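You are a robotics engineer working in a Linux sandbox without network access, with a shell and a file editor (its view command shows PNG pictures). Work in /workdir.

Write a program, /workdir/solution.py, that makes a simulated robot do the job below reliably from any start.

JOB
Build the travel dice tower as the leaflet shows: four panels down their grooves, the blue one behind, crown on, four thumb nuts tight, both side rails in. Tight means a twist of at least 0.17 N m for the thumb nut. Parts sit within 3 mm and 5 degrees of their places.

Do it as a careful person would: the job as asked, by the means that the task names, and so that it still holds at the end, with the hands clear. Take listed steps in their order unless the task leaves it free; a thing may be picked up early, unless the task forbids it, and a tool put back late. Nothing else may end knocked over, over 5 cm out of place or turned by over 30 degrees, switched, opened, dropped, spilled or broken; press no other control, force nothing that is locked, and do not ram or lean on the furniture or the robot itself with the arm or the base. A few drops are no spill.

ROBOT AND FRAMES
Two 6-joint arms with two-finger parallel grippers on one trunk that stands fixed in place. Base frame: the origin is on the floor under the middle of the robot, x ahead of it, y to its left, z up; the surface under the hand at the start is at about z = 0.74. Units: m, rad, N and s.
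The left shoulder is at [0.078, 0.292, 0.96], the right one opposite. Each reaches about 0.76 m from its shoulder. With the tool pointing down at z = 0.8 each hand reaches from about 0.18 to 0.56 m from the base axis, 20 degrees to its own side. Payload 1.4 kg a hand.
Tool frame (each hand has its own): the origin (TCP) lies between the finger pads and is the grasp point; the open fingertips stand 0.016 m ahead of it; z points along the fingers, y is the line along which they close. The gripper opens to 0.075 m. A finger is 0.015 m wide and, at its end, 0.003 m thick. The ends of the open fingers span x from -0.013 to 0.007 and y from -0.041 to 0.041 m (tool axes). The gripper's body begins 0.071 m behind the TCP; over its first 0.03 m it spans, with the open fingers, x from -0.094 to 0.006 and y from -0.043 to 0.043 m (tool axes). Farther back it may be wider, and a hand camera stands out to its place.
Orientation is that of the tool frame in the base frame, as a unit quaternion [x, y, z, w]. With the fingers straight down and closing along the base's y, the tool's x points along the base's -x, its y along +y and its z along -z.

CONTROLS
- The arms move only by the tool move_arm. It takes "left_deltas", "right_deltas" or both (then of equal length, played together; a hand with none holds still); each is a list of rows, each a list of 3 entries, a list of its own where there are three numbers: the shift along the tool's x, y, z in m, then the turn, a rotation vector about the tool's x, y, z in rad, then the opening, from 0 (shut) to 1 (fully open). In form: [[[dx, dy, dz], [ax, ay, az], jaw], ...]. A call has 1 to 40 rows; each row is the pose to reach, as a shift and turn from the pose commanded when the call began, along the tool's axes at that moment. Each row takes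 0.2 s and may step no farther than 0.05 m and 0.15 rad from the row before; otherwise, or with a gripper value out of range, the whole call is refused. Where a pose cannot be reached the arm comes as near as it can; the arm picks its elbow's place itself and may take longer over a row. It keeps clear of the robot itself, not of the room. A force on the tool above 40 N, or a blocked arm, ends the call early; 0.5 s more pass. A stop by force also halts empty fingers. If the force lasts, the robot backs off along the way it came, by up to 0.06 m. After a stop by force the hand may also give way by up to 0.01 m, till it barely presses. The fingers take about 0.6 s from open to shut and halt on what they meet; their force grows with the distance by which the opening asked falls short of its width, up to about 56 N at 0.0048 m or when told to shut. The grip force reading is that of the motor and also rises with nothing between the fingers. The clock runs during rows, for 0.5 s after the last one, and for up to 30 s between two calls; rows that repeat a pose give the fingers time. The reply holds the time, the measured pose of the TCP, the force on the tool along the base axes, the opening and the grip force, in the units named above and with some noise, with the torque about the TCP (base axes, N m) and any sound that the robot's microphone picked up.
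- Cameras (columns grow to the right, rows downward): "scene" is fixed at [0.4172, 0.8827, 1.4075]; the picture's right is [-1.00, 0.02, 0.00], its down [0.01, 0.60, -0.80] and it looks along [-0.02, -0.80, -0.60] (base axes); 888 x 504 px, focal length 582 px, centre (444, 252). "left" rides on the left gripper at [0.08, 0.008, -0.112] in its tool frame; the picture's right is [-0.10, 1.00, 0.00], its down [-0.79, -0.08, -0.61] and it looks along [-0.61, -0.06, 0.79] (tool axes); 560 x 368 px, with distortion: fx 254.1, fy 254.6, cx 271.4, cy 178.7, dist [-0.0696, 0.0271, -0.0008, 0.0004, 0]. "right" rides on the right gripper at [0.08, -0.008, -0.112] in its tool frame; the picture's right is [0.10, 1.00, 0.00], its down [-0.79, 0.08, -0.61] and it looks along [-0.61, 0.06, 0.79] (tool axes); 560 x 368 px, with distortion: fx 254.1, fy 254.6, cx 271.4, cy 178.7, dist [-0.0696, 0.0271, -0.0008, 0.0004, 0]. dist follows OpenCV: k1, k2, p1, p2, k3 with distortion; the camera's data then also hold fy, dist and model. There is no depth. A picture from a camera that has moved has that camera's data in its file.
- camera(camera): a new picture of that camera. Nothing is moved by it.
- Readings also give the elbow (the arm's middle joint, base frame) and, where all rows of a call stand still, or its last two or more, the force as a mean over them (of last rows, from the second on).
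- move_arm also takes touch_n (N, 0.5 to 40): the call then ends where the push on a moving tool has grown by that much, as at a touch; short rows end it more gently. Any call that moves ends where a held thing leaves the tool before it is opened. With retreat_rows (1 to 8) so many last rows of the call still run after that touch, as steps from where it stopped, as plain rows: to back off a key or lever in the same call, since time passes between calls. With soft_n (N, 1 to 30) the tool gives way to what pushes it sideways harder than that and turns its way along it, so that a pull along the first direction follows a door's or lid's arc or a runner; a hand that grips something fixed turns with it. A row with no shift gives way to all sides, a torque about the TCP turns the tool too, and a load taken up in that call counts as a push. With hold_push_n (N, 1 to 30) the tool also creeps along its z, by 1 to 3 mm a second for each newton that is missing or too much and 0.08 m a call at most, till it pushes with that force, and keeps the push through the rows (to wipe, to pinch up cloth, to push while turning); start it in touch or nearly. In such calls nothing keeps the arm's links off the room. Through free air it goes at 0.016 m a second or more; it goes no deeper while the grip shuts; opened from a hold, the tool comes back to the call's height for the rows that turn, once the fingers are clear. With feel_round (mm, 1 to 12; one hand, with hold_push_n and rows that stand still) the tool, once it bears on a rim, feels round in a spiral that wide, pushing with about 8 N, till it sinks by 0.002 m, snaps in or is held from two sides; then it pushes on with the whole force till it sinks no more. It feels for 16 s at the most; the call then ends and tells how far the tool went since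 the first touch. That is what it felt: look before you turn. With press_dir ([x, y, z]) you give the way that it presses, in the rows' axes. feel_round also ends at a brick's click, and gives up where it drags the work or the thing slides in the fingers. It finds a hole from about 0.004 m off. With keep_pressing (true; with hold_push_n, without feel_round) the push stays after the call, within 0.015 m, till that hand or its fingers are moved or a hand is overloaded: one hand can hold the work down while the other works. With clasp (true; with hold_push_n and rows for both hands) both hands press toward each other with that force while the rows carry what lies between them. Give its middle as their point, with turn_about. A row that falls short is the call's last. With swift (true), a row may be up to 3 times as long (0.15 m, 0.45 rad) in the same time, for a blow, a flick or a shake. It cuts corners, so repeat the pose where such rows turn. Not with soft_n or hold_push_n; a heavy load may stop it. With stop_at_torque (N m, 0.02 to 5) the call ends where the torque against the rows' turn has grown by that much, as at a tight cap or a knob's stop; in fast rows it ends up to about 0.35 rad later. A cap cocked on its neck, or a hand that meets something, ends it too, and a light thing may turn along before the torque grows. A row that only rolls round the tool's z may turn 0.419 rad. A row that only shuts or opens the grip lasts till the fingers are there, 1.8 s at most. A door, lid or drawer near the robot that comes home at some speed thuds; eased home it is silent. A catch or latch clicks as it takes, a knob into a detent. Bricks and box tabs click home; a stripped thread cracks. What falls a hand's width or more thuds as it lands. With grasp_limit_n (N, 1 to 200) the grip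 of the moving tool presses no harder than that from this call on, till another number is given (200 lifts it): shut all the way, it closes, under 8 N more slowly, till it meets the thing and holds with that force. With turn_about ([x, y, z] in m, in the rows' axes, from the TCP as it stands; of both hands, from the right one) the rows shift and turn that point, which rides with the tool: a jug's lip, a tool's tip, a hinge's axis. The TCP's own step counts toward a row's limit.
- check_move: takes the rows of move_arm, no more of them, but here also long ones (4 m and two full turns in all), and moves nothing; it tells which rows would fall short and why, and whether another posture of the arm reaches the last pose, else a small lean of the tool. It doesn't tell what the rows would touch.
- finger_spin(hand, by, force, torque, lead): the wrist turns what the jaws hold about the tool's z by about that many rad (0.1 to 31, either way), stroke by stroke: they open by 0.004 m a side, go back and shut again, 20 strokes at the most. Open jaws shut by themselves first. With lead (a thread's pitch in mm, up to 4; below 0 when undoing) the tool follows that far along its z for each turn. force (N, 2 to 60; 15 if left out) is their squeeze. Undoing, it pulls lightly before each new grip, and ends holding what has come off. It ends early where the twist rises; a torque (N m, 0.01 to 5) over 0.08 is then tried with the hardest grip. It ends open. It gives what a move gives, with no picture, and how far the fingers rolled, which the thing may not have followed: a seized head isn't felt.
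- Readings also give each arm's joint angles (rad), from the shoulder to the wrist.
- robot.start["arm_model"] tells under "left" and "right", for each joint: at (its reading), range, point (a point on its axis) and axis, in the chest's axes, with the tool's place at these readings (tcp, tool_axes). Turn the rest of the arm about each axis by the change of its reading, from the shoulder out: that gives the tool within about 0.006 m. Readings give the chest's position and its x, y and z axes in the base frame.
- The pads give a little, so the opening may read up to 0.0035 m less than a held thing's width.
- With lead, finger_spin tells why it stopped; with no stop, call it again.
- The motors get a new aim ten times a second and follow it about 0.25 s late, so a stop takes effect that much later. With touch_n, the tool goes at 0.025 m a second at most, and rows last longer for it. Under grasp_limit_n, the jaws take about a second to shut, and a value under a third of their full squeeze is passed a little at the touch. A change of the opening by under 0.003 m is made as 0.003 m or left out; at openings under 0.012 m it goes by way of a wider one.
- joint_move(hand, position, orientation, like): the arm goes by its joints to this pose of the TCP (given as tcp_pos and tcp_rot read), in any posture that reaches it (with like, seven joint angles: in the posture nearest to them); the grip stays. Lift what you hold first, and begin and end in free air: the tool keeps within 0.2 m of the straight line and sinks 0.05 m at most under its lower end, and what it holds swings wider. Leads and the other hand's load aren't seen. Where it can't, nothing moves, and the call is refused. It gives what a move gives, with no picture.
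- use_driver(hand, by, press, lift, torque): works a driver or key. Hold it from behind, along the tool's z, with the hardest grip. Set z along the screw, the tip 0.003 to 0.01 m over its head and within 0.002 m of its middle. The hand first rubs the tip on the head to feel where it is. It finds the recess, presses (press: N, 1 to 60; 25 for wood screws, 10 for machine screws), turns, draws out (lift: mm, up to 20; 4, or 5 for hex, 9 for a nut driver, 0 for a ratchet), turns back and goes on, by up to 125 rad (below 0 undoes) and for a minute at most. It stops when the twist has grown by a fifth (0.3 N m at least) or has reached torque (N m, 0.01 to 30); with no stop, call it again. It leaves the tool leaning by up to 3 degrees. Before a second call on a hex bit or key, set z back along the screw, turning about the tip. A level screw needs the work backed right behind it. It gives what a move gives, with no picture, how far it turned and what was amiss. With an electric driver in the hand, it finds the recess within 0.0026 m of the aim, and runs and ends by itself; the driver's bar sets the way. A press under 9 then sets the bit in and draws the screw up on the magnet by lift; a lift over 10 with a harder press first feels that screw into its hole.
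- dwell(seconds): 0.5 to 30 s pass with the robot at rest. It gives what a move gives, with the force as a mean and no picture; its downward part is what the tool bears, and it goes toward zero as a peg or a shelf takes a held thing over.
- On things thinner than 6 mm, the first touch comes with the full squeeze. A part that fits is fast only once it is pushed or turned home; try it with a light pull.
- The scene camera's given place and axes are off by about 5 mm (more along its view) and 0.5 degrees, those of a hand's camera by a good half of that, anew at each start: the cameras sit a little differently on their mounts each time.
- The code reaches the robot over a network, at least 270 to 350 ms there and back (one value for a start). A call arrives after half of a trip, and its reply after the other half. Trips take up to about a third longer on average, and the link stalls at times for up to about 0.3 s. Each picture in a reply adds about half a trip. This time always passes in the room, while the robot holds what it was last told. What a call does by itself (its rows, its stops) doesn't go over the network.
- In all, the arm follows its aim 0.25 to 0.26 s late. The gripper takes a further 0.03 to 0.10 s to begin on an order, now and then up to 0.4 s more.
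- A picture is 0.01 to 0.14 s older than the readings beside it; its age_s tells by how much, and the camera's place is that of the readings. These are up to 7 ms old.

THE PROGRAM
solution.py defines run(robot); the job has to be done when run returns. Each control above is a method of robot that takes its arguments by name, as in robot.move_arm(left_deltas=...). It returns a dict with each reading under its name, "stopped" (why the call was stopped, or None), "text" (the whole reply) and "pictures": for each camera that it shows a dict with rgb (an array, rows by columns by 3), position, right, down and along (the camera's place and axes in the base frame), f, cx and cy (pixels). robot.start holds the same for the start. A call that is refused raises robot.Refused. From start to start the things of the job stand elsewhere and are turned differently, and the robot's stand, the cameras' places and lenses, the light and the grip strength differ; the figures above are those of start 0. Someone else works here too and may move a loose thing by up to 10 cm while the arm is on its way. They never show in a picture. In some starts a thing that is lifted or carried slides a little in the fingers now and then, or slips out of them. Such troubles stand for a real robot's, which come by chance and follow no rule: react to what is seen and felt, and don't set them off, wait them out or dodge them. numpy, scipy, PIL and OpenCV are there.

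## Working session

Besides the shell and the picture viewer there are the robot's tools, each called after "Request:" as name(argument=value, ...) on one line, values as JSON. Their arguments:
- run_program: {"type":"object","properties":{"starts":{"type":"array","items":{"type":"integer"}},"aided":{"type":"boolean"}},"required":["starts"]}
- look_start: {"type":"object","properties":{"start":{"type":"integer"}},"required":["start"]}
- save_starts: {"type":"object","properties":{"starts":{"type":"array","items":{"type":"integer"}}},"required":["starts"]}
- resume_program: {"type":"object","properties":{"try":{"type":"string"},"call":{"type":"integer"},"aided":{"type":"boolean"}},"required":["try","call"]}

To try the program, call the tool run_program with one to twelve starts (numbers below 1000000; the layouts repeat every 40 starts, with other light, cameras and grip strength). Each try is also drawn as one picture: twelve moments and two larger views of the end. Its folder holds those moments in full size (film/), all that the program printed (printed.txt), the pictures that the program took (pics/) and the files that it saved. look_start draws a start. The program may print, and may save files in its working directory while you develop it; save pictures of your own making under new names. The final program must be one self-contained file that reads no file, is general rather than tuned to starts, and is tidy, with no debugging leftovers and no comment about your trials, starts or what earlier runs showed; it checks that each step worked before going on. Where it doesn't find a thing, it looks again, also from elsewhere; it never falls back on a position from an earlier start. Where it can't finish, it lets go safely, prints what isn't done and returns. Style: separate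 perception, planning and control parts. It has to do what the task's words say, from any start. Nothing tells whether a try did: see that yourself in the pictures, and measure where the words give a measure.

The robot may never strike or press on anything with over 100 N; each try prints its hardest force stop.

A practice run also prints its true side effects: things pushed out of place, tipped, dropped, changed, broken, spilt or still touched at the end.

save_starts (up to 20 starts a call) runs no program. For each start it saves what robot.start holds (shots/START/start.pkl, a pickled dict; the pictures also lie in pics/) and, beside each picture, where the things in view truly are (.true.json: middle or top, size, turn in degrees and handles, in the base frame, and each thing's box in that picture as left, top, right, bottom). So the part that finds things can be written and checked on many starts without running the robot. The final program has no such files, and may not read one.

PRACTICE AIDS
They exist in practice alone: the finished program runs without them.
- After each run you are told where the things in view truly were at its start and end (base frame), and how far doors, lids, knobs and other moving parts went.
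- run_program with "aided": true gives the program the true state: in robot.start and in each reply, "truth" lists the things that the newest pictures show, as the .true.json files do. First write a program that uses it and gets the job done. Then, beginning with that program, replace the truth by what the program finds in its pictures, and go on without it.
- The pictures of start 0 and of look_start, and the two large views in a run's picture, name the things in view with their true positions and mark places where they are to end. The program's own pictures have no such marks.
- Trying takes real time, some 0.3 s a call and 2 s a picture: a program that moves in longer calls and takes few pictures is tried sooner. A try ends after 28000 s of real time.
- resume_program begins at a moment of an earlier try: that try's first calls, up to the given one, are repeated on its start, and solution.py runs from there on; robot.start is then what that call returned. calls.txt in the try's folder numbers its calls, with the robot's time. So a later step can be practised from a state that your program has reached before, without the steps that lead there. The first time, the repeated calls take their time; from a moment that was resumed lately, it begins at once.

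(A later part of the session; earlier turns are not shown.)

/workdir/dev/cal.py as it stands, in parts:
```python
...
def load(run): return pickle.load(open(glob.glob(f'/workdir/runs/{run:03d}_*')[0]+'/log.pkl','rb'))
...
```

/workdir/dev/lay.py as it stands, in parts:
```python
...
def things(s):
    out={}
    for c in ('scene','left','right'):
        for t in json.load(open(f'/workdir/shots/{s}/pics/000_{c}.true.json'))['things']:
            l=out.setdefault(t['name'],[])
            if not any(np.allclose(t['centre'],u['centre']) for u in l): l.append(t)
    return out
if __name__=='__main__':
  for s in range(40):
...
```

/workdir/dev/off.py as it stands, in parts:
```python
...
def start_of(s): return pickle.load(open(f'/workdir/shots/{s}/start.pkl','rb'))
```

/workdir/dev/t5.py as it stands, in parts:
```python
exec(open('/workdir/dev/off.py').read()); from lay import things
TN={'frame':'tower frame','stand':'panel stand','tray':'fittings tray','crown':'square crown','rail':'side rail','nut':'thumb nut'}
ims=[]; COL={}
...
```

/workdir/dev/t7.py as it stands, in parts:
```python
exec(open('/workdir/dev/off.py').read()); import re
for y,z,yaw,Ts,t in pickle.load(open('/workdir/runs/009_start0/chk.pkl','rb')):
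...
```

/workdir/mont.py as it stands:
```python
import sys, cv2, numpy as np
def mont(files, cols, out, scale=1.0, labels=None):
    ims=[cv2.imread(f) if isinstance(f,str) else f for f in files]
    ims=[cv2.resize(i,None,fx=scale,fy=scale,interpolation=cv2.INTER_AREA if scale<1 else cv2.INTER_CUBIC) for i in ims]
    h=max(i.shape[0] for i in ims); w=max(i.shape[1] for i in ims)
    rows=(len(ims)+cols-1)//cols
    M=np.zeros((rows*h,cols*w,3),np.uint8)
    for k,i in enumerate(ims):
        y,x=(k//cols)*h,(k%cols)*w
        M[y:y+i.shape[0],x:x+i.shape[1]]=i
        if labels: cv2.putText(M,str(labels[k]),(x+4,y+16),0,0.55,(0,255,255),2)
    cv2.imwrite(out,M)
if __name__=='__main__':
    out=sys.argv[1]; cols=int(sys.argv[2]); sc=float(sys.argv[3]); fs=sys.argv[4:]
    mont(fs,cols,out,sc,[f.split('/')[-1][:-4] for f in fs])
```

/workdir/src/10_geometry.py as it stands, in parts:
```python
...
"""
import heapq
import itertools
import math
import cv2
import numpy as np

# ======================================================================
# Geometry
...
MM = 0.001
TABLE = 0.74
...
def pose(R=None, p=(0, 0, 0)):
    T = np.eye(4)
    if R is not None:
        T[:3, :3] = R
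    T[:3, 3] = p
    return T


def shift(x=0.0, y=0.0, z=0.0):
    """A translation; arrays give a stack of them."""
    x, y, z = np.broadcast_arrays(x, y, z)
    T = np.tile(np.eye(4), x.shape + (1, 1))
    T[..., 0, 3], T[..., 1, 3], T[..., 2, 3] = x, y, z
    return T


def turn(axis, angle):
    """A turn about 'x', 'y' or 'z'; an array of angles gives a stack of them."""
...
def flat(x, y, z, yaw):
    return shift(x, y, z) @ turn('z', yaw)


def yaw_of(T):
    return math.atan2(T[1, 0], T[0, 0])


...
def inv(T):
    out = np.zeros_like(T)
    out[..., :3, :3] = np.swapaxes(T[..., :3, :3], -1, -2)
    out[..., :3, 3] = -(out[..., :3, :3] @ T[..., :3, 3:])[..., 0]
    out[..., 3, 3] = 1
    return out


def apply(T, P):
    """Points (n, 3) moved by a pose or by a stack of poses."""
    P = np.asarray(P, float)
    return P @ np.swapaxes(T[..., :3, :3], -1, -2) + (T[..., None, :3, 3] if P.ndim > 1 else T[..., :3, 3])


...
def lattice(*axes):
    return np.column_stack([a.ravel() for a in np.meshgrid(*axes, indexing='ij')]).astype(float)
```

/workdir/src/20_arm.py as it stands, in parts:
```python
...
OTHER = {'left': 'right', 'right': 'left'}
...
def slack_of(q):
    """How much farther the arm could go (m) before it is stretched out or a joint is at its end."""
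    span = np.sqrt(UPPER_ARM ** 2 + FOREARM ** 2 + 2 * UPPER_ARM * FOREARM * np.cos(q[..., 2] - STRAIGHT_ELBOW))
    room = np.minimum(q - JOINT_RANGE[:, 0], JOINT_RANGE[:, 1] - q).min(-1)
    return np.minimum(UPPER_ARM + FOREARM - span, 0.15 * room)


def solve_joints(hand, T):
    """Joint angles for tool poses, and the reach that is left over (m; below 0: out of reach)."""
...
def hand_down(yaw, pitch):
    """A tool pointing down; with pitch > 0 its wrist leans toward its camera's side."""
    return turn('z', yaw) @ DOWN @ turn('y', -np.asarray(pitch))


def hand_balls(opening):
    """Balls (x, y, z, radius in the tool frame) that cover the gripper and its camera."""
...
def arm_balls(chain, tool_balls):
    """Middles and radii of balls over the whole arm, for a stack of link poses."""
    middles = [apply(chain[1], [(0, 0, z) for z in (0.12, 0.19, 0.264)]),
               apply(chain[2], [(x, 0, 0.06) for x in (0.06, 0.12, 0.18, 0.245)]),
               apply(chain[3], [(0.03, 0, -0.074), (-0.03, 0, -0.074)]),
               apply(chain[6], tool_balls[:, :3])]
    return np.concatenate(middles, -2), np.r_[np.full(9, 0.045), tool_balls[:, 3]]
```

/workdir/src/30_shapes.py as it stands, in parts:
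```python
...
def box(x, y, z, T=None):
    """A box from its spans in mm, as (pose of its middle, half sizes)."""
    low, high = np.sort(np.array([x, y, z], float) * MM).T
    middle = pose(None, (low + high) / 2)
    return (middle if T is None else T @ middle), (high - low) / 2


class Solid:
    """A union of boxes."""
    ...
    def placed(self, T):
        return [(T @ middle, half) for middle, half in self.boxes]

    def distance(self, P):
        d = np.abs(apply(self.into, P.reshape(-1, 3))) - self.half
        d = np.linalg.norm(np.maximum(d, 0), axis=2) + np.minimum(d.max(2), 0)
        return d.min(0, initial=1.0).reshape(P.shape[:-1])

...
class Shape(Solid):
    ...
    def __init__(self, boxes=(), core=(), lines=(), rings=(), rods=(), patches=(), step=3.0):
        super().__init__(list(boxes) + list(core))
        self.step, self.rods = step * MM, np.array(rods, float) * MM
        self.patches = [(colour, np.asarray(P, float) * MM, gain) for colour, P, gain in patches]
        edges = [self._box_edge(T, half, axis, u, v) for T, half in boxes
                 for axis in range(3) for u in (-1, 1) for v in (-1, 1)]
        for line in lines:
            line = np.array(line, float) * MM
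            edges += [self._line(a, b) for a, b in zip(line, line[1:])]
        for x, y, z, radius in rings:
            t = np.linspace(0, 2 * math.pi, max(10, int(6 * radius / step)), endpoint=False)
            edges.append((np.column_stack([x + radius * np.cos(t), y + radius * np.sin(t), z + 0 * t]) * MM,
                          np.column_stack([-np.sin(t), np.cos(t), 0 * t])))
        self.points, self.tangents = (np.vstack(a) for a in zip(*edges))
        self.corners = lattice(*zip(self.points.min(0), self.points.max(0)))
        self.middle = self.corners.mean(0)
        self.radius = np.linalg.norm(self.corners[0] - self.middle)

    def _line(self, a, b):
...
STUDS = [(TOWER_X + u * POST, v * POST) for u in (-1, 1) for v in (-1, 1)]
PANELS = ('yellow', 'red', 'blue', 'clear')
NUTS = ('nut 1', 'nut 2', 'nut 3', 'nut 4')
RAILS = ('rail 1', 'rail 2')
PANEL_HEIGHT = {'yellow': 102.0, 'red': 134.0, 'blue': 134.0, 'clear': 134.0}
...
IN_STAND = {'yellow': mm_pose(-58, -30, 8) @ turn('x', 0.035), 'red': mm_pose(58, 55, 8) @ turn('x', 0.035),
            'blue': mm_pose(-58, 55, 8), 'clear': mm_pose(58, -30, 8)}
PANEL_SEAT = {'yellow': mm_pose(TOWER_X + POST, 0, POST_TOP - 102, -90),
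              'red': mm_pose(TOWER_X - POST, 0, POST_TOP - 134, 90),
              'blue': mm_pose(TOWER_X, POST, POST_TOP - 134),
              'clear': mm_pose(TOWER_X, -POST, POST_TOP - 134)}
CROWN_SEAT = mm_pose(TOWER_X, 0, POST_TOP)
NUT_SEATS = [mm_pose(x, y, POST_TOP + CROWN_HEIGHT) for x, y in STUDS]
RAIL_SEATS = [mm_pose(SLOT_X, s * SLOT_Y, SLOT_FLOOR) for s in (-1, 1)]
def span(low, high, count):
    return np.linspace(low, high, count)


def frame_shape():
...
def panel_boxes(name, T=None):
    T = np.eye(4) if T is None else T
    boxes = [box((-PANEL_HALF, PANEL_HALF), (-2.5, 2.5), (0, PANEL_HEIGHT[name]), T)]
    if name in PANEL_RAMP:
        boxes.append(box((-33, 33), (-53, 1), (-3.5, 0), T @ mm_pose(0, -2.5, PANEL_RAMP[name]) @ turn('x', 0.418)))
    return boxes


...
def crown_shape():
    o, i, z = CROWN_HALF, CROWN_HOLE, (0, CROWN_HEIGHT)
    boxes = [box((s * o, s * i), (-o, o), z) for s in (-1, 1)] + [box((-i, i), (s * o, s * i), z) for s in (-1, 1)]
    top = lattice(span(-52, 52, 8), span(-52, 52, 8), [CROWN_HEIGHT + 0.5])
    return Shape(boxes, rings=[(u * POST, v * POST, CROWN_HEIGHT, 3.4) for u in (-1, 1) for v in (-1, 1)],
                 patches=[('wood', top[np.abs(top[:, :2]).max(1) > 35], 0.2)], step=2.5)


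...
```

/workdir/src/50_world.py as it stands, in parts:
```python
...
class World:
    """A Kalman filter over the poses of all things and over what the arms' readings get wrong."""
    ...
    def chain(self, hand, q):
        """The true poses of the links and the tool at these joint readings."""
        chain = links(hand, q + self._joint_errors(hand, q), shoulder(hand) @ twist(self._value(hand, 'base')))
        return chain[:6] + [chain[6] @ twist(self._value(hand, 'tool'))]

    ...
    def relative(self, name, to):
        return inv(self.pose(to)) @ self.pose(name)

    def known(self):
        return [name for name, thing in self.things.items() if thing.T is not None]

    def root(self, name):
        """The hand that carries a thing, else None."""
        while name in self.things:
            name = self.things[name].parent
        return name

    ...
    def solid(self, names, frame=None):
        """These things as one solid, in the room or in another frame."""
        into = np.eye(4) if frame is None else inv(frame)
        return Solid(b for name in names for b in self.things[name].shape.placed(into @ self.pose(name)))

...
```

```bash
cd /workdir
cat > src/60_planning.py <<'E'


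# ======================================================================
# Planning
# ======================================================================

ROBOT_BODY = [box((-300, 175), (-420, 420), (815, 872)), box((-300, 80), (-130, 130), (0, 1700)),
              box((0, 120), (240, 360), (870, 1010)), box((0, 120), (-240, -360), (870, 1010))]
SPARE_REACH = 10 * MM


def surroundings(world):
    """The table, the robot's body, and the room behind and beside the kit that the hands stay out of."""
    boxes = ROBOT_BODY + [box((-1000, 2000), (-2000, 2000), (0, TABLE / MM)), box((-1000, 2000), (-650, -2000), (0, 2000))]
    if 'tray' in world.known():
        tray = pose(None, world.pose('tray')[:3, 3])
        boxes += [box((0, 300), (-250, 300), (0, 330), tray @ shift(0.15) @ turn('y', 0.35)),
                  box((-1000, 1000), (-380, -2000), (0, 1000), tray)]
    if 'stand' in world.known():
        boxes.append(box((110, 400), (130, 450), (0, 150), pose(None, world.pose('stand')[:3, 3])))
    if not {'frame', 'stand', 'tray'} <= set(world.known()):
        boxes.append(box((200, 700), (-600, 600), (0, 925)))
    return Solid(boxes)


def load_balls(shape, T, spacing=9 * MM):
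    """Small balls along the edges of a shape that has the pose T."""
    _, keep = np.unique(np.rint(shape.points / spacing), axis=0, return_index=True)
    return np.column_stack([apply(T, shape.points[keep]), np.full(len(keep), 1 * MM)])


class Room:
    """What one hand and its load have to keep clear of."""

    FAR = 0.06

    def __init__(self, world, hand, but=(), opening=None, partner=True, placed=None):
        self.world, self.hand, self.fixed = world, hand, surroundings(world)
        poses = {name: world.pose(name) for name in world.known() if world.root(name) != hand and name not in but}
        poses.update(placed or {})
        self.things = [(inv(T), world.things[name].shape) for name, T in poses.items()]
        self.balls = hand_balls(world.opening[hand] if opening is None else opening)
        for name in world.known():
            if world.root(name) == hand and name not in but:
                self.balls = np.vstack([self.balls, load_balls(world.things[name].shape, world.relative(name, hand))])
        other = OTHER[hand]
        self.partner = arm_balls(world.chain(other, world.q[other]), hand_balls(world.opening[other])) if partner else None

    def ball_gaps(self, P, radii):
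        gap = np.minimum(self.fixed.distance(P) - radii, self.FAR)
        radii = np.broadcast_to(radii, gap.shape)
        for into, shape in self.things:
            local = apply(into, P)
            near = np.linalg.norm(np.maximum(np.abs(local - shape.middle) - shape.extent, 0), axis=-1) - radii < gap
            if near.any():
                gap[near] = np.minimum(gap[near], shape.distance(local[near]) - radii[near])
        return gap

    def gaps(self, q):
        """The least free space round the arm, for a stack of joint readings."""
        P, radii = arm_balls(self.world.chain(self.hand, q), self.balls)
        gap = self.ball_gaps(P, radii).min(1)
        if self.partner is not None:
            Q, others = self.partner
            square = (P * P).sum(2)[..., None] + (Q * Q).sum(1) - 2 * P @ Q.T
            gap = np.minimum(gap, (np.sqrt(np.maximum(square, 0)) - radii[:, None] - others).min((1, 2)) - 12 * MM)
        return gap


def joint_line(a, b, step=0.04):
    return np.linspace(a, b, int(np.abs((b - a) * [1.3, 1.3, 1, 0.8, 0.8, 0.5]).max() / step) + 2)


def find_path(room, start, goal, rng, margin=20 * MM):
    """Joint readings along a free way from start to goal, or None. It may be tight only near its ends."""
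    ends = np.array([start, goal])
    end_gaps, end_slack = room.gaps(ends), min(slack_of(ends).min(), SPARE_REACH / 2)

    def free(q):
        away = np.linalg.norm(q[:, None] - ends, axis=2)
        need = np.minimum(margin, (np.minimum(end_gaps, margin) - 1.5 * MM + 0.04 * away).min(1))
        return (room.gaps(q) >= need) & (slack_of(q) >= end_slack - 1e-4)

    nodes, checked = ends, {}
    for count in (0, 30, 100, 300, 600):
        if count:
            along = rng.choice([0, 1, 0.5], count) * 0.8 + 0.2 * rng.random(count)
            q = start + along[:, None] * (goal - start)
            q += rng.standard_normal((count, 6)) * rng.choice([0.12, 0.3, 0.6], (count, 1))
            q[:, 1] -= 0.3 * rng.random(count)
            nodes = np.vstack([nodes, q[free(q)]])
        cost = np.linalg.norm(nodes[:, None] - nodes, axis=2)
        cost = cost + 0.15 * cost ** 2 + 0.1
        for _ in range(60):
            way = shortest_way(cost, [edge for edge, ok in checked.items() if not ok])
            if way is None:
                break
            for edge in zip(way, way[1:]):
                if edge not in checked:
                    checked[edge] = checked[edge[::-1]] = free(joint_line(*nodes[list(edge)])).all()
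                if not checked[edge]:
                    break
            else:
                return nodes[way]
    return None


def shortest_way(cost, blocked):
    """The cheapest way from node 0 to node 1."""
    cost = cost.copy()
    for edge in blocked:
        cost[edge] = 0
    before = dijkstra(cost, indices=0, return_predecessors=True)[1]
    way = [1]
    while way[-1] > 0:
        way.append(int(before[way[-1]]))
    return way[::-1] if way[-1] == 0 else None
E
python - <<'E'
def sub(f,a,b,n=1):
    s=open(f).read(); assert a in s,(f,a); open(f,'w').write(s.replace(a,b,n))
sub('/workdir/src/10_geometry.py','import heapq\n','')
sub('/workdir/src/10_geometry.py','import numpy as np\n','import numpy as np\nfrom scipy.sparse.csgraph import dijkstra\n')
sub('/workdir/src/30_shapes.py','''        self.radius = np.linalg.norm(self.corners[0] - self.middle)
''','''        self.extent = self.corners[-1] - self.middle
        self.radius = np.linalg.norm(self.extent)
''')
E
cat > dev/t8.py <<'E'
exec(open('/workdir/dev/off.py').read()); from lay import things
# feasibility of frame poses, nominal arms
def ideal(s):
    w=World(start_of(s)); tr=things(s)
    for n,k in (('frame','tower frame'),('stand','panel stand'),('tray','fittings tray')):
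        t=tr[k][0]; w.put(n,None,flat(*t['centre'][:2],TABLE,np.radians(t['yaw'])),sd6(1,1,1,1))
    for p in PANELS: w.put(p,'stand',IN_STAND[p],sd6(1,1,1,1))
    for names,k in ((('crown',),'square crown'),(NUTS,'thumb nut'),(RAILS,'side rail')):
        for n,t in zip(names,tr[k]): w.put(n,None,flat(*t['centre'][:2],TABLE+.006,np.radians(t['yaw'])),sd6(1,1,1,1))
    return w
def sl(h,T): return solve_joints(h,T)[1]
def grid(*a): return lattice(*a).T
def tipz(p): return 16*np.cos(p)+np.where(p>0,10*np.sin(p),-5*np.sin(p))
def clear(shape_list,G,opening):
    B=hand_balls(opening); P=apply(G,B[:,:3]); return (Solid(shape_list).distance(P)-B[:,3]).min(1)
FR=frame_shape(); fr=FR.boxes+[box((x-3,x+3),(y-3,y+3),(150,174)) for x,y in STUDS]
def tower(k): return fr+[b for p in PANELS[:k] for b in panel_boxes(p,PANEL_SEAT[p])]
def analyse(w,Fs):
    out={}
    for k,p in enumerate(PANELS):
        x,yaw,pit=grid([-20,-10,0,10,20],[0,np.pi],np.arange(-.9,.91,.15))
        G=shift(x*MM,0,(PANEL_HEIGHT[p]-5)*MM)@hand_down(yaw,pit)
        pick=np.minimum(sl('left',w.pose(p)@G),sl('left',shift(0,0,.04)@w.pose(p)@G))
        best=np.full(len(Fs),-1.)
        for flip in ((0,) if k<2 else (0,np.pi)):
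            S=PANEL_SEAT[p]@turn('z',flip); ok=(clear(tower(k),S@G,.02)>.002)&(pick>.01)
            if not ok.any(): continue
            up=shift(0,0,(PANEL_HEIGHT[p]+12)*MM)
            v=np.minimum(sl('left',Fs[:,None]@S@G[ok]),sl('left',Fs[:,None]@up@S@G[ok]))
            best=np.maximum(best,np.minimum(v,pick[ok]).max(1))
        out[p]=best
    full=tower(4)+crown_shape().placed(CROWN_SEAT)
    b,yaw,pit=grid(np.arange(4)*np.pi/2,[0,np.pi],np.arange(-.45,.46,.15))
    G=turn('z',b)@shift(0,.045,(1.5+tipz(pit))*MM)@hand_down(yaw,pit)
    pick=sl('right',w.pose('crown')@G); best=np.full(len(Fs),-1.)
    for k in range(4):
        best=np.maximum(best,np.minimum(sl('right',Fs[:,None]@shift(0,0,.03)@CROWN_SEAT@turn('z',k*np.pi/2)@G),pick).max(1))
    out['crown']=best
    yaws=np.radians(np.arange(0,360,10))
    for h,pits in (('right',(0,)),('right',(-.35,0,.35)),('left',(0,)),('left',(-.35,0,.35))):
        best=np.full(len(Fs),1.)
        for S in NUT_SEATS:
            m=np.full(len(Fs),-1.)
            for pit in pits:
                v=sl(h,Fs[:,None]@S@shift(0,0,.03)@hand_down(yaws,pit+0*yaws)); v=np.min([np.roll(v,i,1) for i in range(10)],0).max(1); m=np.maximum(m,v)
            best=np.minimum(best,m)
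        out['nut%s%d'%(h[0],len(pits))]=best
    x,yaw,pit=grid([-30,-15,0,15,30],[0,np.pi],np.arange(-.9,.91,.15)); G=shift(x*MM,0,(10+tipz(pit))*MM)@hand_down(yaw,pit)
    worst=np.full(len(Fs),1.)
    for r in RAILS:
      for S0 in RAIL_SEATS:
        pick=sl('right',w.pose(r)@G); best=np.full(len(Fs),-1.)
        for flip in (0,np.pi):
            S=S0@turn('z',flip); ok=(clear(full,S@G,.025)>.003)
            best=np.maximum(best,np.minimum(sl('right',Fs[:,None]@S@G[ok]),pick[ok]).max(1))
        worst=np.minimum(worst,best)
    out['rails']=worst
    return out
if __name__=='__main__':
  for s in (0,2,3,9,11,17,25,33,35,39):
    w=ideal(s); tray=w.pose('tray')[:3,3]; ob=w.solid(['stand','tray']); print('start',s,'tray',tray[:2],'stand',w.pose('stand')[:2,3])
    rim=np.vstack([lattice(span(-120,120,13),[-68,68],[8]),lattice([-120,120],span(-68,68,8),[8])])*MM
    for front in (.11,.19):
      for yaw in (0,-30,-60,-90,-120,90,180):
        ys=np.arange(-.2,.3,.01); Fs=flat(0*ys,ys,TABLE,np.radians(yaw)+0*ys); Fs[:,0,3]=max(tray[0]-front,.2)-apply(Fs[0],rim)[:,0].min()
        Fs=Fs[ob.distance(apply(Fs,rim)).min(1)>.012]
        if not len(Fs): continue
        o=analyse(w,Fs); tot=np.min([o[k] for k in PANELS+('crown','nutr3','rails')],0); i=tot.argmax()
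        print('  front',front,'yaw',yaw,Fs[i,:2,3],' '.join('%s %d'%(k[:5],1000*v[i]) for k,v in o.items()),'OK' if tot[i]>.01 else '')
E
cd dev && time python t8.py > /tmp/o.txt; grep -v "yaw 90\|yaw 180\|yaw -120\|yaw -30" /tmp/o.txt
```

```text
start 0 tray [ 0.463 -0.171] stand [0.431 0.403]
  front 0.11 yaw 0 [0.473 0.06 ] yello 22 red 55 blue 89 clear 65 crown 50 nutr1 -95 nutr3 -50 nutl1 -34 nutl3 19 rails -130 
  front 0.11 yaw -60 [0.472 0.12 ] yello 100 red 31 blue 89 clear 70 crown -21 nutr1 -154 nutr3 -137 nutl1 -32 nutl3 39 rails -72 
  front 0.11 yaw -90 [0.421 0.11 ] yello 125 red 36 blue 15 clear 41 crown -14 nutr1 -158 nutr3 -126 nutl1 -9 nutl3 63 rails 92 
  front 0.19 yaw 0 [0.393 0.06 ] yello 11 red 57 blue 89 clear 65 crown 97 nutr1 -53 nutr3 -3 nutl1 3 nutl3 70 rails -69 
  front 0.19 yaw -60 [0.392 0.13 ] yello 99 red 31 blue 89 clear 70 crown 21 nutr1 -136 nutr3 -104 nutl1 26 nutl3 80 rails -4 
  front 0.19 yaw -90 [0.341 0.11 ] yello 106 red 40 blue 39 clear 48 crown 20 nutr1 -121 nutr3 -82 nutl1 34 nutl3 84 rails 115 
start 2 tray [ 0.51  -0.375] stand [0.486 0.205]
  front 0.11 yaw 0 [ 0.52 -0.05] yello 2 red -80 blue -50 clear 9 crown 79 nutr1 -69 nutr3 -21 nutl1 -116 nutl3 -77 rails -111 
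  front 0.11 yaw -60 [ 0.519 -0.06 ] yello -45 red 14 blue -77 clear 88 crown 30 nutr1 -93 nutr3 -48 nutl1 -114 nutl3 -70 rails -45 
  front 0.11 yaw -90 [ 0.468 -0.09 ] yello 3 red 44 blue -33 clear 59 crown 70 nutr1 -79 nutr3 -29 nutl1 -110 nutl3 -71 rails 59 
  front 0.19 yaw 0 [ 0.44 -0.07] yello 38 red -57 blue -23 clear 21 crown 111 nutr1 -33 nutr3 48 nutl1 -82 nutl3 -38 rails -86 
  front 0.19 yaw -60 [ 0.439 -0.06 ] yello -25 red 23 blue -88 clear 97 crown 90 nutr1 -45 nutr3 7 nutl1 -62 nutl3 -12 rails 30 
  front 0.19 yaw -90 [ 0.388 -0.05 ] yello 34 red 44 blue -4 clear 97 crown 96 nutr1 -49 nutr3 3 nutl1 -43 nutl3 8 rails 59 
start 3 tray [ 0.505 -0.223] stand [0.467 0.357]
  front 0.11 yaw 0 [0.515 0.02 ] yello -37 red 78 blue 106 clear 60 crown 47 nutr1 -101 nutr3 -56 nutl1 -81 nutl3 -32 rails -141 
  front 0.11 yaw -60 [0.514 0.07 ] yello 47 red -9 blue 74 clear 104 crown -28 nutr1 -154 nutr3 -126 nutl1 -61 nutl3 -11 rails -89 
  front 0.11 yaw -90 [0.463 0.06 ] yello 125 red -44 blue 7 clear 57 crown -12 nutr1 -147 nutr3 -116 nutl1 -42 nutl3 10 rails 58 
  front 0.19 yaw 0 [0.435 0.03 ] yello 0 red 100 blue 106 clear 98 crown 92 nutr1 -60 nutr3 -7 nutl1 -33 nutl3 28 rails -82 
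  front 0.19 yaw -60 [0.434 0.06 ] yello 75 red 11 blue 106 clear 119 crown 39 nutr1 -112 nutr3 -71 nutl1 -33 nutl3 50 rails -12 
  front 0.19 yaw -90 [0.383 0.05 ] yello 126 red 5 blue 59 clear 82 crown 43 nutr1 -103 nutr3 -61 nutl1 -4 nutl3 67 rails 78 
start 9 tray [ 0.495 -0.176] stand [0.467 0.4  ]
  front 0.11 yaw 0 [0.505 0.06 ] yello 20 red 33 blue 49 clear 49 crown 30 nutr1 -114 nutr3 -72 nutl1 -57 nutl3 -4 rails -155 
  front 0.11 yaw -60 [0.504 0.12 ] yello 84 red 18 blue 49 clear 54 crown -46 nutr1 -160 nutr3 -157 nutl1 -41 nutl3 12 rails -101 
  front 0.11 yaw -90 [0.453 0.11 ] yello 115 red 24 blue -5 clear 34 crown -22 nutr1 -160 nutr3 -146 nutl1 -32 nutl3 36 rails 69 
  front 0.19 yaw 0 [0.425 0.06 ] yello 16 red 35 blue 49 clear 54 crown 79 nutr1 -72 nutr3 -22 nutl1 -33 nutl3 52 rails -93 
  front 0.19 yaw -60 [0.424 0.13 ] yello 98 red 26 blue 49 clear 56 crown 7 nutr1 -150 nutr3 -118 nutl1 10 nutl3 72 rails -32 
  front 0.19 yaw -90 [0.373 0.11 ] yello 115 red 26 blue 32 clear 41 crown 5 nutr1 -136 nutr3 -97 nutl1 22 nutl3 80 rails 102 
start 11 tray [ 0.344 -0.314] stand [0.316 0.238]
  front 0.11 yaw 0 [ 0.354 -0.08 ] yello 33 red 8 blue 42 clear 27 crown 88 nutr1 27 nutr3 83 nutl1 -49 nutl3 3 rails -37 
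  front 0.11 yaw -90 [ 0.302 -0.03 ] yello 47 red 91 blue 46 clear 98 crown 88 nutr1 -33 nutr3 41 nutl1 3 nutl3 71 rails 63 OK
  front 0.19 yaw 0 [ 0.32 -0.04] yello 55 red 17 blue 46 clear 56 crown 90 nutr1 24 nutr3 79 nutl1 -33 nutl3 49 rails -30 
  front 0.19 yaw -90 [ 0.268 -0.03 ] yello 46 red 91 blue 46 clear 97 crown 88 nutr1 -15 nutr3 60 nutl1 17 nutl3 77 rails 63 OK
start 17 tray [ 0.515 -0.179] stand [0.463 0.395]
  front 0.11 yaw 0 [0.525 0.05 ] yello -2 red 46 blue 62 clear 54 crown 23 nutr1 -120 nutr3 -81 nutl1 -72 nutl3 -25 rails -166 
  front 0.11 yaw -60 [0.524 0.12 ] yello 72 red 17 blue 62 clear 64 crown -61 nutr1 -167 nutr3 -160 nutl1 -57 nutl3 -4 rails -119 
  front 0.11 yaw -90 [0.473 0.1  ] yello 117 red 21 blue -35 clear 34 crown -29 nutr1 -155 nutr3 -150 nutl1 -37 nutl3 17 rails 54 
  front 0.19 yaw 0 [0.445 0.05 ] yello 11 red 48 blue 62 clear 64 crown 73 nutr1 -75 nutr3 -26 nutl1 -31 nutl3 33 rails -102 
  front 0.19 yaw -60 [0.444 0.12 ] yello 101 red 24 blue 62 clear 67 crown -8 nutr1 -148 nutr3 -120 nutl1 -12 nutl3 61 rails -46 
  front 0.19 yaw -90 [0.393 0.1  ] yello 125 red 27 blue 31 clear 51 crown 2 nutr1 -138 nutr3 -102 nutl1 8 nutl3 74 rails 89 
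start 25 tray [ 0.352 -0.274] stand [0.293 0.291]
  front 0.11 yaw 0 [0.362 0.03 ] yello 31 red 30 blue 70 clear 72 crown 108 nutr1 -32 nutr3 34 nutl1 3 nutl3 72 rails -52 
  front 0.11 yaw -60 [0.361 0.02 ] yello 39 red 35 blue 71 clear 80 crown 93 nutr1 -55 nutr3 -1 nutl1 12 nutl3 76 rails 66 
  front 0.11 yaw -90 [0.31 0.03] yello 70 red 78 blue 54 clear 73 crown 94 nutr1 -58 nutr3 -4 nutl1 25 nutl3 80 rails 66 
  front 0.19 yaw 0 [ 0.32 -0.03] yello 31 red 30 blue 54 clear 47 crown 112 nutr1 20 nutr3 78 nutl1 -23 nutl3 57 rails -32 
  front 0.19 yaw -90 [0.268 0.02 ] yello 70 red 73 blue 61 clear 73 crown 110 nutr1 -33 nutr3 21 nutl1 34 nutl3 86 rails 66 OK
start 33 tray [ 0.544 -0.227] stand [0.489 0.337]
  front 0.11 yaw 0 [0.554 0.   ] yello -17 red -59 blue -70 clear 28 crown 30 nutr1 -116 nutr3 -72 nutl1 -116 nutl3 -72 rails -164 
  front 0.11 yaw -60 [0.553 0.07 ] yello 24 red 27 blue -34 clear 56 crown -60 nutr1 -154 nutr3 -148 nutl1 -90 nutl3 -45 rails -124 
  front 0.11 yaw -90 [0.502 0.05 ] yello 62 red 27 blue -34 clear 47 crown -29 nutr1 -154 nutr3 -136 nutl1 -73 nutl3 -25 rails 34 
  front 0.19 yaw 0 [0.474 0.   ] yello 15 red -36 blue -50 clear 50 crown 85 nutr1 -66 nutr3 -16 nutl1 -66 nutl3 -16 rails -96 
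  front 0.19 yaw -90 [0.422 0.05 ] yello 74 red 27 blue 12 clear 56 crown 20 nutr1 -122 nutr3 -84 nutl1 -32 nutl3 36 rails 61 
start 35 tray [ 0.5   -0.375] stand [0.485 0.181]
  front 0.11 yaw 0 [ 0.51 -0.04] yello 13 red -80 blue 42 clear 21 crown 81 nutr1 -67 nutr3 -17 nutl1 -105 nutl3 -64 rails -107 
  front 0.11 yaw -90 [ 0.458 -0.1  ] yello -29 red 59 blue -6 clear 63 crown 82 nutr1 -66 nutr3 -17 nutl1 -109 nutl3 -69 rails 64 
  front 0.19 yaw 0 [ 0.43 -0.05] yello 70 red -58 blue 42 clear 40 crown 108 nutr1 -33 nutr3 42 nutl1 -68 nutl3 -18 rails -81 
  front 0.19 yaw -90 [ 0.378 -0.08 ] yello 8 red 59 blue 42 clear 104 crown 103 nutr1 -33 nutr3 27 nutl1 -56 nutl3 -2 rails 62 
start 39 tray [ 0.428 -0.176] stand [0.437 0.394]
  front 0.11 yaw 0 [0.438 0.05 ] yello 26 red 28 blue 44 clear 54 crown 78 nutr1 -70 nutr3 -22 nutl1 -32 nutl3 37 rails -96 
  front 0.11 yaw -60 [0.437 0.12 ] yello 77 red 44 blue 44 clear 60 crown 3 nutr1 -148 nutr3 -117 nutl1 -3 nutl3 66 rails -40 
  front 0.11 yaw -90 [0.386 0.1  ] yello 89 red 46 blue 33 clear 44 crown 6 nutr1 -134 nutr3 -98 nutl1 13 nutl3 76 rails 84 
  front 0.19 yaw 0 [0.358 0.08 ] yello 36 red 31 blue 44 clear 60 crown 100 nutr1 -51 nutr3 1 nutl1 26 nutl3 82 rails -58 
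  front 0.19 yaw -60 [0.357 0.12 ] yello 71 red 43 blue 44 clear 60 crown 23 nutr1 -118 nutr3 -79 nutl1 37 nutl3 86 rails 31 
  front 0.19 yaw -90 [0.306 0.1  ] yello 89 red 46 blue 43 clear 50 crown 43 nutr1 -104 nutr3 -58 nutl1 42 nutl3 85 rails 89 
real	0m31.934s
user	0m26.931s
sys	0m5.127s
```

```bash
cd /workdir/dev && cat > t9.py <<'E'
exec(open('/workdir/dev/t8.py').read().split("def analyse")[0])
def analyse(w,Fs):
    out={}
    for k,p in enumerate(PANELS):
        x,yaw,pit=grid([-24,-12,0,12,24],[0,np.pi],np.arange(-.9,1.06,.15))
        G=shift(x*MM,0,(PANEL_HEIGHT[p]-5)*MM)@hand_down(yaw,pit)
        pick=np.minimum(sl('left',w.pose(p)@G),sl('left',shift(0,0,.04)@w.pose(p)@G))
        pick[Room(w,'left',but=[p],opening=.025,partner=False).gaps(solve_joints('left',w.pose(p)@G)[0])<.003]=-1
        best=np.full(len(Fs),-1.)
        for flip in ((0,) if k<2 else (0,np.pi)):
            S=PANEL_SEAT[p]@turn('z',flip); ok=(clear(tower(k),S@G,.015)>.002)&(pick>.01)
            if not ok.any(): continue
            up=shift(0,0,(PANEL_HEIGHT[p]+10)*MM)
            v=np.minimum(sl('left',Fs[:,None]@up@S@G[ok]),np.maximum(*[sl('left',Fs[:,None]@up@S@turn('y',t)@G[ok]) for t in (-.1,.1)]))
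            best=np.maximum(best,np.minimum(v,pick[ok]).max(1))
        out[p]=best
    full=tower(4)+crown_shape().placed(CROWN_SEAT)
    b,yaw,pit=grid(np.arange(4)*np.pi/2,[0,np.pi],np.arange(-.3,.61,.15))
    G=turn('z',b)@shift(0,.045,(1.5+tipz(pit))*MM)@hand_down(yaw,pit)
    pick=sl('right',w.pose('crown')@G); best=np.full(len(Fs),-1.); ok=pick>.01
    for k in range(4):
        best=np.maximum(best,np.minimum(sl('right',Fs[:,None]@shift(0,0,.025)@CROWN_SEAT@turn('z',k*np.pi/2)@G[ok]),pick[ok]).max(1))
    out['crown']=best
    yaws=np.radians(np.arange(0,360,15)); per={}
    for h,pits in (('right',(0,.6)),('left',(0,.6))):
        per[h]=[]
        for S in NUT_SEATS:
            m=np.full(len(Fs),-1.)
            for pit in pits:
                v=sl(h,Fs[:,None]@S@shift(0,0,.026)@hand_down(yaws,pit+0*yaws)); v=np.min([np.roll(v,i,1) for i in range(7)],0).max(1); m=np.maximum(m,v)
            per[h].append(m)
    out['nutr']=np.min(per['right'],0); out['nutl']=np.min(per['left'],0); out['nutb']=np.maximum(per['right'],per['left']).min(0)
    x,yaw,pit=grid([-30,0,30],[0,np.pi],np.arange(-.75,.76,.15)); G=shift(x*MM,0,(10+tipz(pit))*MM)@hand_down(yaw,pit)
    worst=np.full(len(Fs),1.)
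    for r,S0 in zip(RAILS,RAIL_SEATS):
        pick=sl('right',w.pose(r)@G); best=np.full(len(Fs),-1.)
        for flip in (0,np.pi):
            S=S0@turn('z',flip); ok=(clear(full,S@G,.025)>.003)
            best=np.maximum(best,np.minimum(sl('right',Fs[:,None]@S@G[ok]),pick[ok]).max(1))
        worst=np.minimum(worst,best)
    out['rails']=worst
    return out
for s in map(int,sys.argv[1:]):
    w=ideal(s); tray=w.pose('tray')[:3,3]; ob=w.solid(['stand','tray'])
    rim=np.vstack([lattice(span(-120,120,13),[-68,68],[8]),lattice([-120,120],span(-68,68,8),[8])])*MM
    edge=tray[0]-.205
    y,yaw=grid(np.arange(-.2,.3,.015),np.radians(np.arange(-180,180,15))); Fs=flat(0*y,y,TABLE,yaw)
    Fs[:,0,3]=np.maximum(max(edge-.01,.2)-apply(Fs,rim)[...,0].min(1),edge+.015-apply(Fs,np.c_[np.array(STUDS)*MM,np.zeros(4)])[...,0].min(1))
    Fs=Fs[ob.distance(apply(Fs,rim)).min(1)>.012]
    o=analyse(w,Fs); txt=''
    for name,keys in (('X',PANELS+('crown','nutb','rails')),('Y',PANELS+('crown','nutr')),('all',PANELS+('crown','nutr','rails')),('P',PANELS),('N',('crown','nutr'))):
        tot=np.min([o[k] for k in keys],0); i=tot.argmax()
        txt+=' | %s %4d y%5.2f a%4d %s'%(name,1000*tot[i],Fs[i,1,3],np.degrees(yaw_of(Fs[i])),min(keys,key=lambda k:o[k][i])[:4])
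    print('%2d (%.2f %.2f)'%(s,*tray[:2]),txt,flush=True)
E
(python t9.py $(seq 0 19) > /tmp/a.txt & python t9.py $(seq 20 39) > /tmp/b.txt; wait); cat /tmp/a.txt /tmp/b.txt
```

```text
 0 (0.46 -0.17)  | X   38 y 0.13 a -75 red | Y   14 y 0.15 a  90 yell | all  -16 y 0.07 a-180 nutr | P   38 y 0.13 a -75 red | N   42 y 0.12 a  90 nutr
 1 (0.39 -0.28)  | X   42 y 0.03 a -90 yell | Y   42 y 0.03 a -90 yell | all   42 y 0.03 a -90 yell | P   42 y 0.03 a -90 yell | N  113 y 0.01 a  59 nutr
 2 (0.51 -0.38)  | X   -9 y-0.05 a -90 blue | Y   -9 y-0.05 a -90 blue | all   -9 y-0.05 a -90 blue | P   -9 y-0.05 a -90 blue | N  115 y-0.09 a 105 nutr
 3 (0.51 -0.22)  | X   14 y 0.10 a -90 red | Y    6 y 0.07 a   0 yell | all   -4 y 0.04 a -90 nutr | P   23 y 0.13 a   0 yell | N   75 y 0.04 a  90 nutr
 4 (0.48 -0.22)  | X   24 y 0.06 a -90 red | Y   25 y 0.06 a -14 yell | all   -2 y 0.06 a -90 nutr | P   30 y 0.13 a   0 yell | N   78 y 0.06 a  90 nutr
 5 (0.50 -0.33)  | X   20 y-0.03 a -75 blue | Y   20 y-0.03 a -75 blue | all   20 y-0.03 a -75 blue | P   20 y-0.03 a -75 blue | N  113 y-0.05 a  75 nutr
 6 (0.40 -0.28)  | X   47 y 0.06 a -90 yell | Y   45 y 0.04 a -90 yell | all   45 y 0.04 a -90 yell | P   47 y 0.06 a -90 yell | N  118 y 0.03 a  59 nutr
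 7 (0.35 -0.23)  | X   49 y 0.10 a-165 yell | Y   43 y 0.06 a -14 red | all   38 y 0.06 a -90 nutr | P   49 y 0.10 a-165 yell | N  108 y-0.00 a   0 nutr
 8 (0.46 -0.32)  | X   32 y-0.00 a -90 blue | Y   32 y-0.00 a -90 blue | all   32 y-0.00 a -90 blue | P   32 y-0.00 a -90 blue | N  116 y-0.03 a  29 nutr
 9 (0.49 -0.18)  | X   26 y 0.12 a -75 red | Y   25 y 0.12 a  90 yell | all  -31 y 0.06 a-180 nutr | P   26 y 0.12 a -75 red | N   31 y 0.06 a   0 nutr
10 (0.42 -0.17)  | X   45 y 0.12 a -75 red | Y   39 y 0.09 a -14 yell | all   18 y 0.06 a-180 nutr | P   45 y 0.12 a -75 red | N   81 y 0.10 a  90 nutr
11 (0.34 -0.31)  | X   34 y 0.03 a-180 red | Y   34 y 0.03 a-180 red | all   34 y 0.03 a-180 red | P   34 y 0.03 a-180 red | N   99 y-0.03 a  29 crow
12 (0.43 -0.33)  | X   40 y 0.01 a -90 yell | Y   40 y 0.01 a -90 yell | all   40 y 0.01 a -90 yell | P   40 y 0.01 a -90 yell | N  114 y-0.03 a -14 nutr
13 (0.50 -0.23)  | X   27 y 0.06 a -90 blue | Y   19 y 0.03 a   0 red | all  -12 y 0.06 a -90 nutr | P   27 y 0.06 a -90 blue | N   74 y-0.00 a   0 nutr
14 (0.42 -0.23)  | X   49 y 0.09 a-165 blue | Y   37 y 0.07 a  14 red | all   37 y 0.06 a -90 nutr | P   49 y 0.09 a-165 blue | N  106 y 0.01 a  14 nutr
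15 (0.49 -0.37)  | X   17 y-0.05 a -90 yell | Y   18 y-0.00 a   0 red | all   17 y-0.05 a -90 yell | P   18 y-0.00 a   0 red | N  118 y-0.09 a 105 nutr
16 (0.41 -0.31)  | X   36 y-0.00 a -90 yell | Y   36 y-0.00 a -90 yell | all   36 y-0.00 a -90 yell | P   36 y-0.00 a -90 yell | N  118 y-0.02 a 119 nutr
17 (0.52 -0.18)  | X   28 y 0.10 a -75 red | Y   12 y 0.10 a  90 yell | all  -46 y 0.06 a-180 nutr | P   28 y 0.10 a -75 red | N   29 y 0.10 a  90 nutr
18 (0.40 -0.33)  | X   40 y 0.01 a-165 yell | Y   38 y-0.00 a-165 blue | all   38 y-0.00 a-165 blue | P   40 y 0.01 a-165 yell | N  118 y-0.05 a -29 nutr
19 (0.36 -0.22)  | X   49 y 0.10 a-165 yell | Y   43 y 0.06 a -14 red | all   38 y 0.06 a -90 nutr | P   49 y 0.10 a-165 yell | N  107 y 0.06 a  90 nutr
20 (0.41 -0.28)  | X   45 y 0.04 a -90 yell | Y   45 y 0.04 a -90 yell | all   45 y 0.04 a -90 yell | P   45 y 0.04 a -90 yell | N  118 y 0.03 a  59 nutr
21 (0.46 -0.23)  | X   36 y 0.07 a -59 yell | Y   30 y 0.03 a   0 red | all   26 y 0.04 a -90 nutr | P   36 y 0.07 a -59 yell | N  103 y 0.04 a  90 nutr
22 (0.39 -0.23)  | X   49 y 0.10 a-165 yell | Y   38 y 0.06 a -90 nutr | all   38 y 0.06 a -90 nutr | P   49 y 0.10 a-165 yell | N  108 y-0.00 a   0 nutr
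23 (0.45 -0.32)  | X   36 y-0.00 a -90 yell | Y   36 y-0.00 a -90 yell | all   36 y-0.00 a -90 yell | P   36 y-0.00 a -90 yell | N  116 y-0.03 a  29 nutr
24 (0.39 -0.23)  | X   49 y 0.10 a-165 yell | Y   45 y 0.07 a -14 red | all   38 y 0.06 a -90 nutr | P   49 y 0.10 a-165 yell | N  107 y 0.01 a   0 nutr
25 (0.35 -0.27)  | X   45 y 0.04 a -90 yell | Y   45 y 0.04 a -90 yell | all   45 y 0.04 a -90 yell | P   45 y 0.04 a -90 yell | N  112 y-0.03 a -14 nutr
26 (0.45 -0.37)  | X   33 y-0.05 a-105 yell | Y   33 y-0.05 a-105 yell | all   33 y-0.05 a-105 yell | P   33 y-0.05 a-105 yell | N  115 y-0.05 a -14 nutr
27 (0.46 -0.21)  | X   43 y 0.07 a -90 blue | Y   43 y 0.04 a -14 red | all    9 y 0.03 a-180 red | P   43 y 0.07 a -90 blue | N   83 y 0.01 a   0 nutr
28 (0.38 -0.33)  | X   36 y-0.00 a -90 yell | Y   36 y-0.00 a -90 yell | all   36 y-0.00 a -90 yell | P   36 y-0.00 a -90 yell | N  112 y-0.05 a -29 crow
29 (0.46 -0.22)  | X   43 y 0.06 a -90 red | Y   33 y 0.06 a -14 yell | all   15 y 0.06 a -90 nutr | P   43 y 0.06 a -90 red | N   91 y 0.06 a  90 nutr
30 (0.41 -0.18)  | X   38 y 0.09 a -90 red | Y   39 y 0.09 a -14 yell | all   19 y 0.06 a-180 nutr | P   40 y 0.16 a   0 yell | N   93 y 0.09 a  90 nutr
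31 (0.39 -0.26)  | X   47 y 0.06 a -90 yell | Y   45 y 0.04 a -90 yell | all   45 y 0.04 a -90 yell | P   47 y 0.06 a -90 yell | N  116 y 0.04 a  59 nutr
32 (0.51 -0.26)  | X   31 y 0.06 a -90 blue | Y   21 y 0.06 a   0 red | all    5 y 0.03 a -90 nutr | P   31 y 0.06 a -90 blue | N   79 y 0.03 a  90 nutr
33 (0.54 -0.23)  | X   14 y 0.06 a -90 blue | Y  -14 y 0.07 a  14 red | all  -34 y 0.06 a -90 nutr | P   14 y 0.06 a -90 blue | N   41 y-0.00 a   0 nutr
34 (0.50 -0.23)  | X   19 y 0.07 a -90 blue | Y   10 y-0.00 a   0 red | all   -2 y 0.04 a -90 nutr | P   19 y 0.07 a -90 blue | N   79 y 0.04 a  90 nutr
35 (0.50 -0.38)  | X   -2 y-0.09 a -90 yell | Y   -2 y-0.09 a -90 yell | all   -2 y-0.09 a -90 yell | P   -2 y-0.09 a -90 yell | N  118 y-0.09 a 105 nutr
36 (0.50 -0.28)  | X   15 y 0.03 a -90 blue | Y   13 y-0.00 a -90 blue | all   13 y-0.00 a -90 blue | P   15 y 0.03 a -90 blue | N  103 y-0.00 a  90 nutr
37 (0.40 -0.28)  | X   42 y 0.03 a -90 yell | Y   42 y 0.03 a -90 yell | all   42 y 0.03 a -90 yell | P   42 y 0.03 a -90 yell | N  113 y 0.03 a  45 nutr
38 (0.44 -0.33)  | X   36 y-0.00 a -90 yell | Y   36 y-0.00 a -90 yell | all   36 y-0.00 a -90 yell | P   36 y-0.00 a -90 yell | N  113 y-0.05 a -14 nutr
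39 (0.43 -0.18)  | X   44 y 0.09 a-165 blue | Y   36 y 0.07 a  14 red | all   13 y 0.06 a-180 nutr | P   44 y 0.09 a-165 blue | N   75 y 0.10 a  90 nutr
```

```bash
cd /workdir
df -h /workdir | tail -1; du -sh runs; cd dev && cat > t.py <<'E'
exec(open('/workdir/dev/off.py').read())
ims=[]
for s in (2,3,7,9,12,17,25,28,33,35,39,15):
    L=pickle.load(open(f'/workdir/runs/008_start{s}/log.pkl','rb'))
    ims.append(np.ascontiguousarray(L[5]['pic']['rgb'][::-1,::-1,::-1]))
mont(ims,4,'/workdir/v/m.png',0.65)
E
python t.py
```

```text
/dev/vda        252G  1.8G   80G   3% /
257M	runs
```

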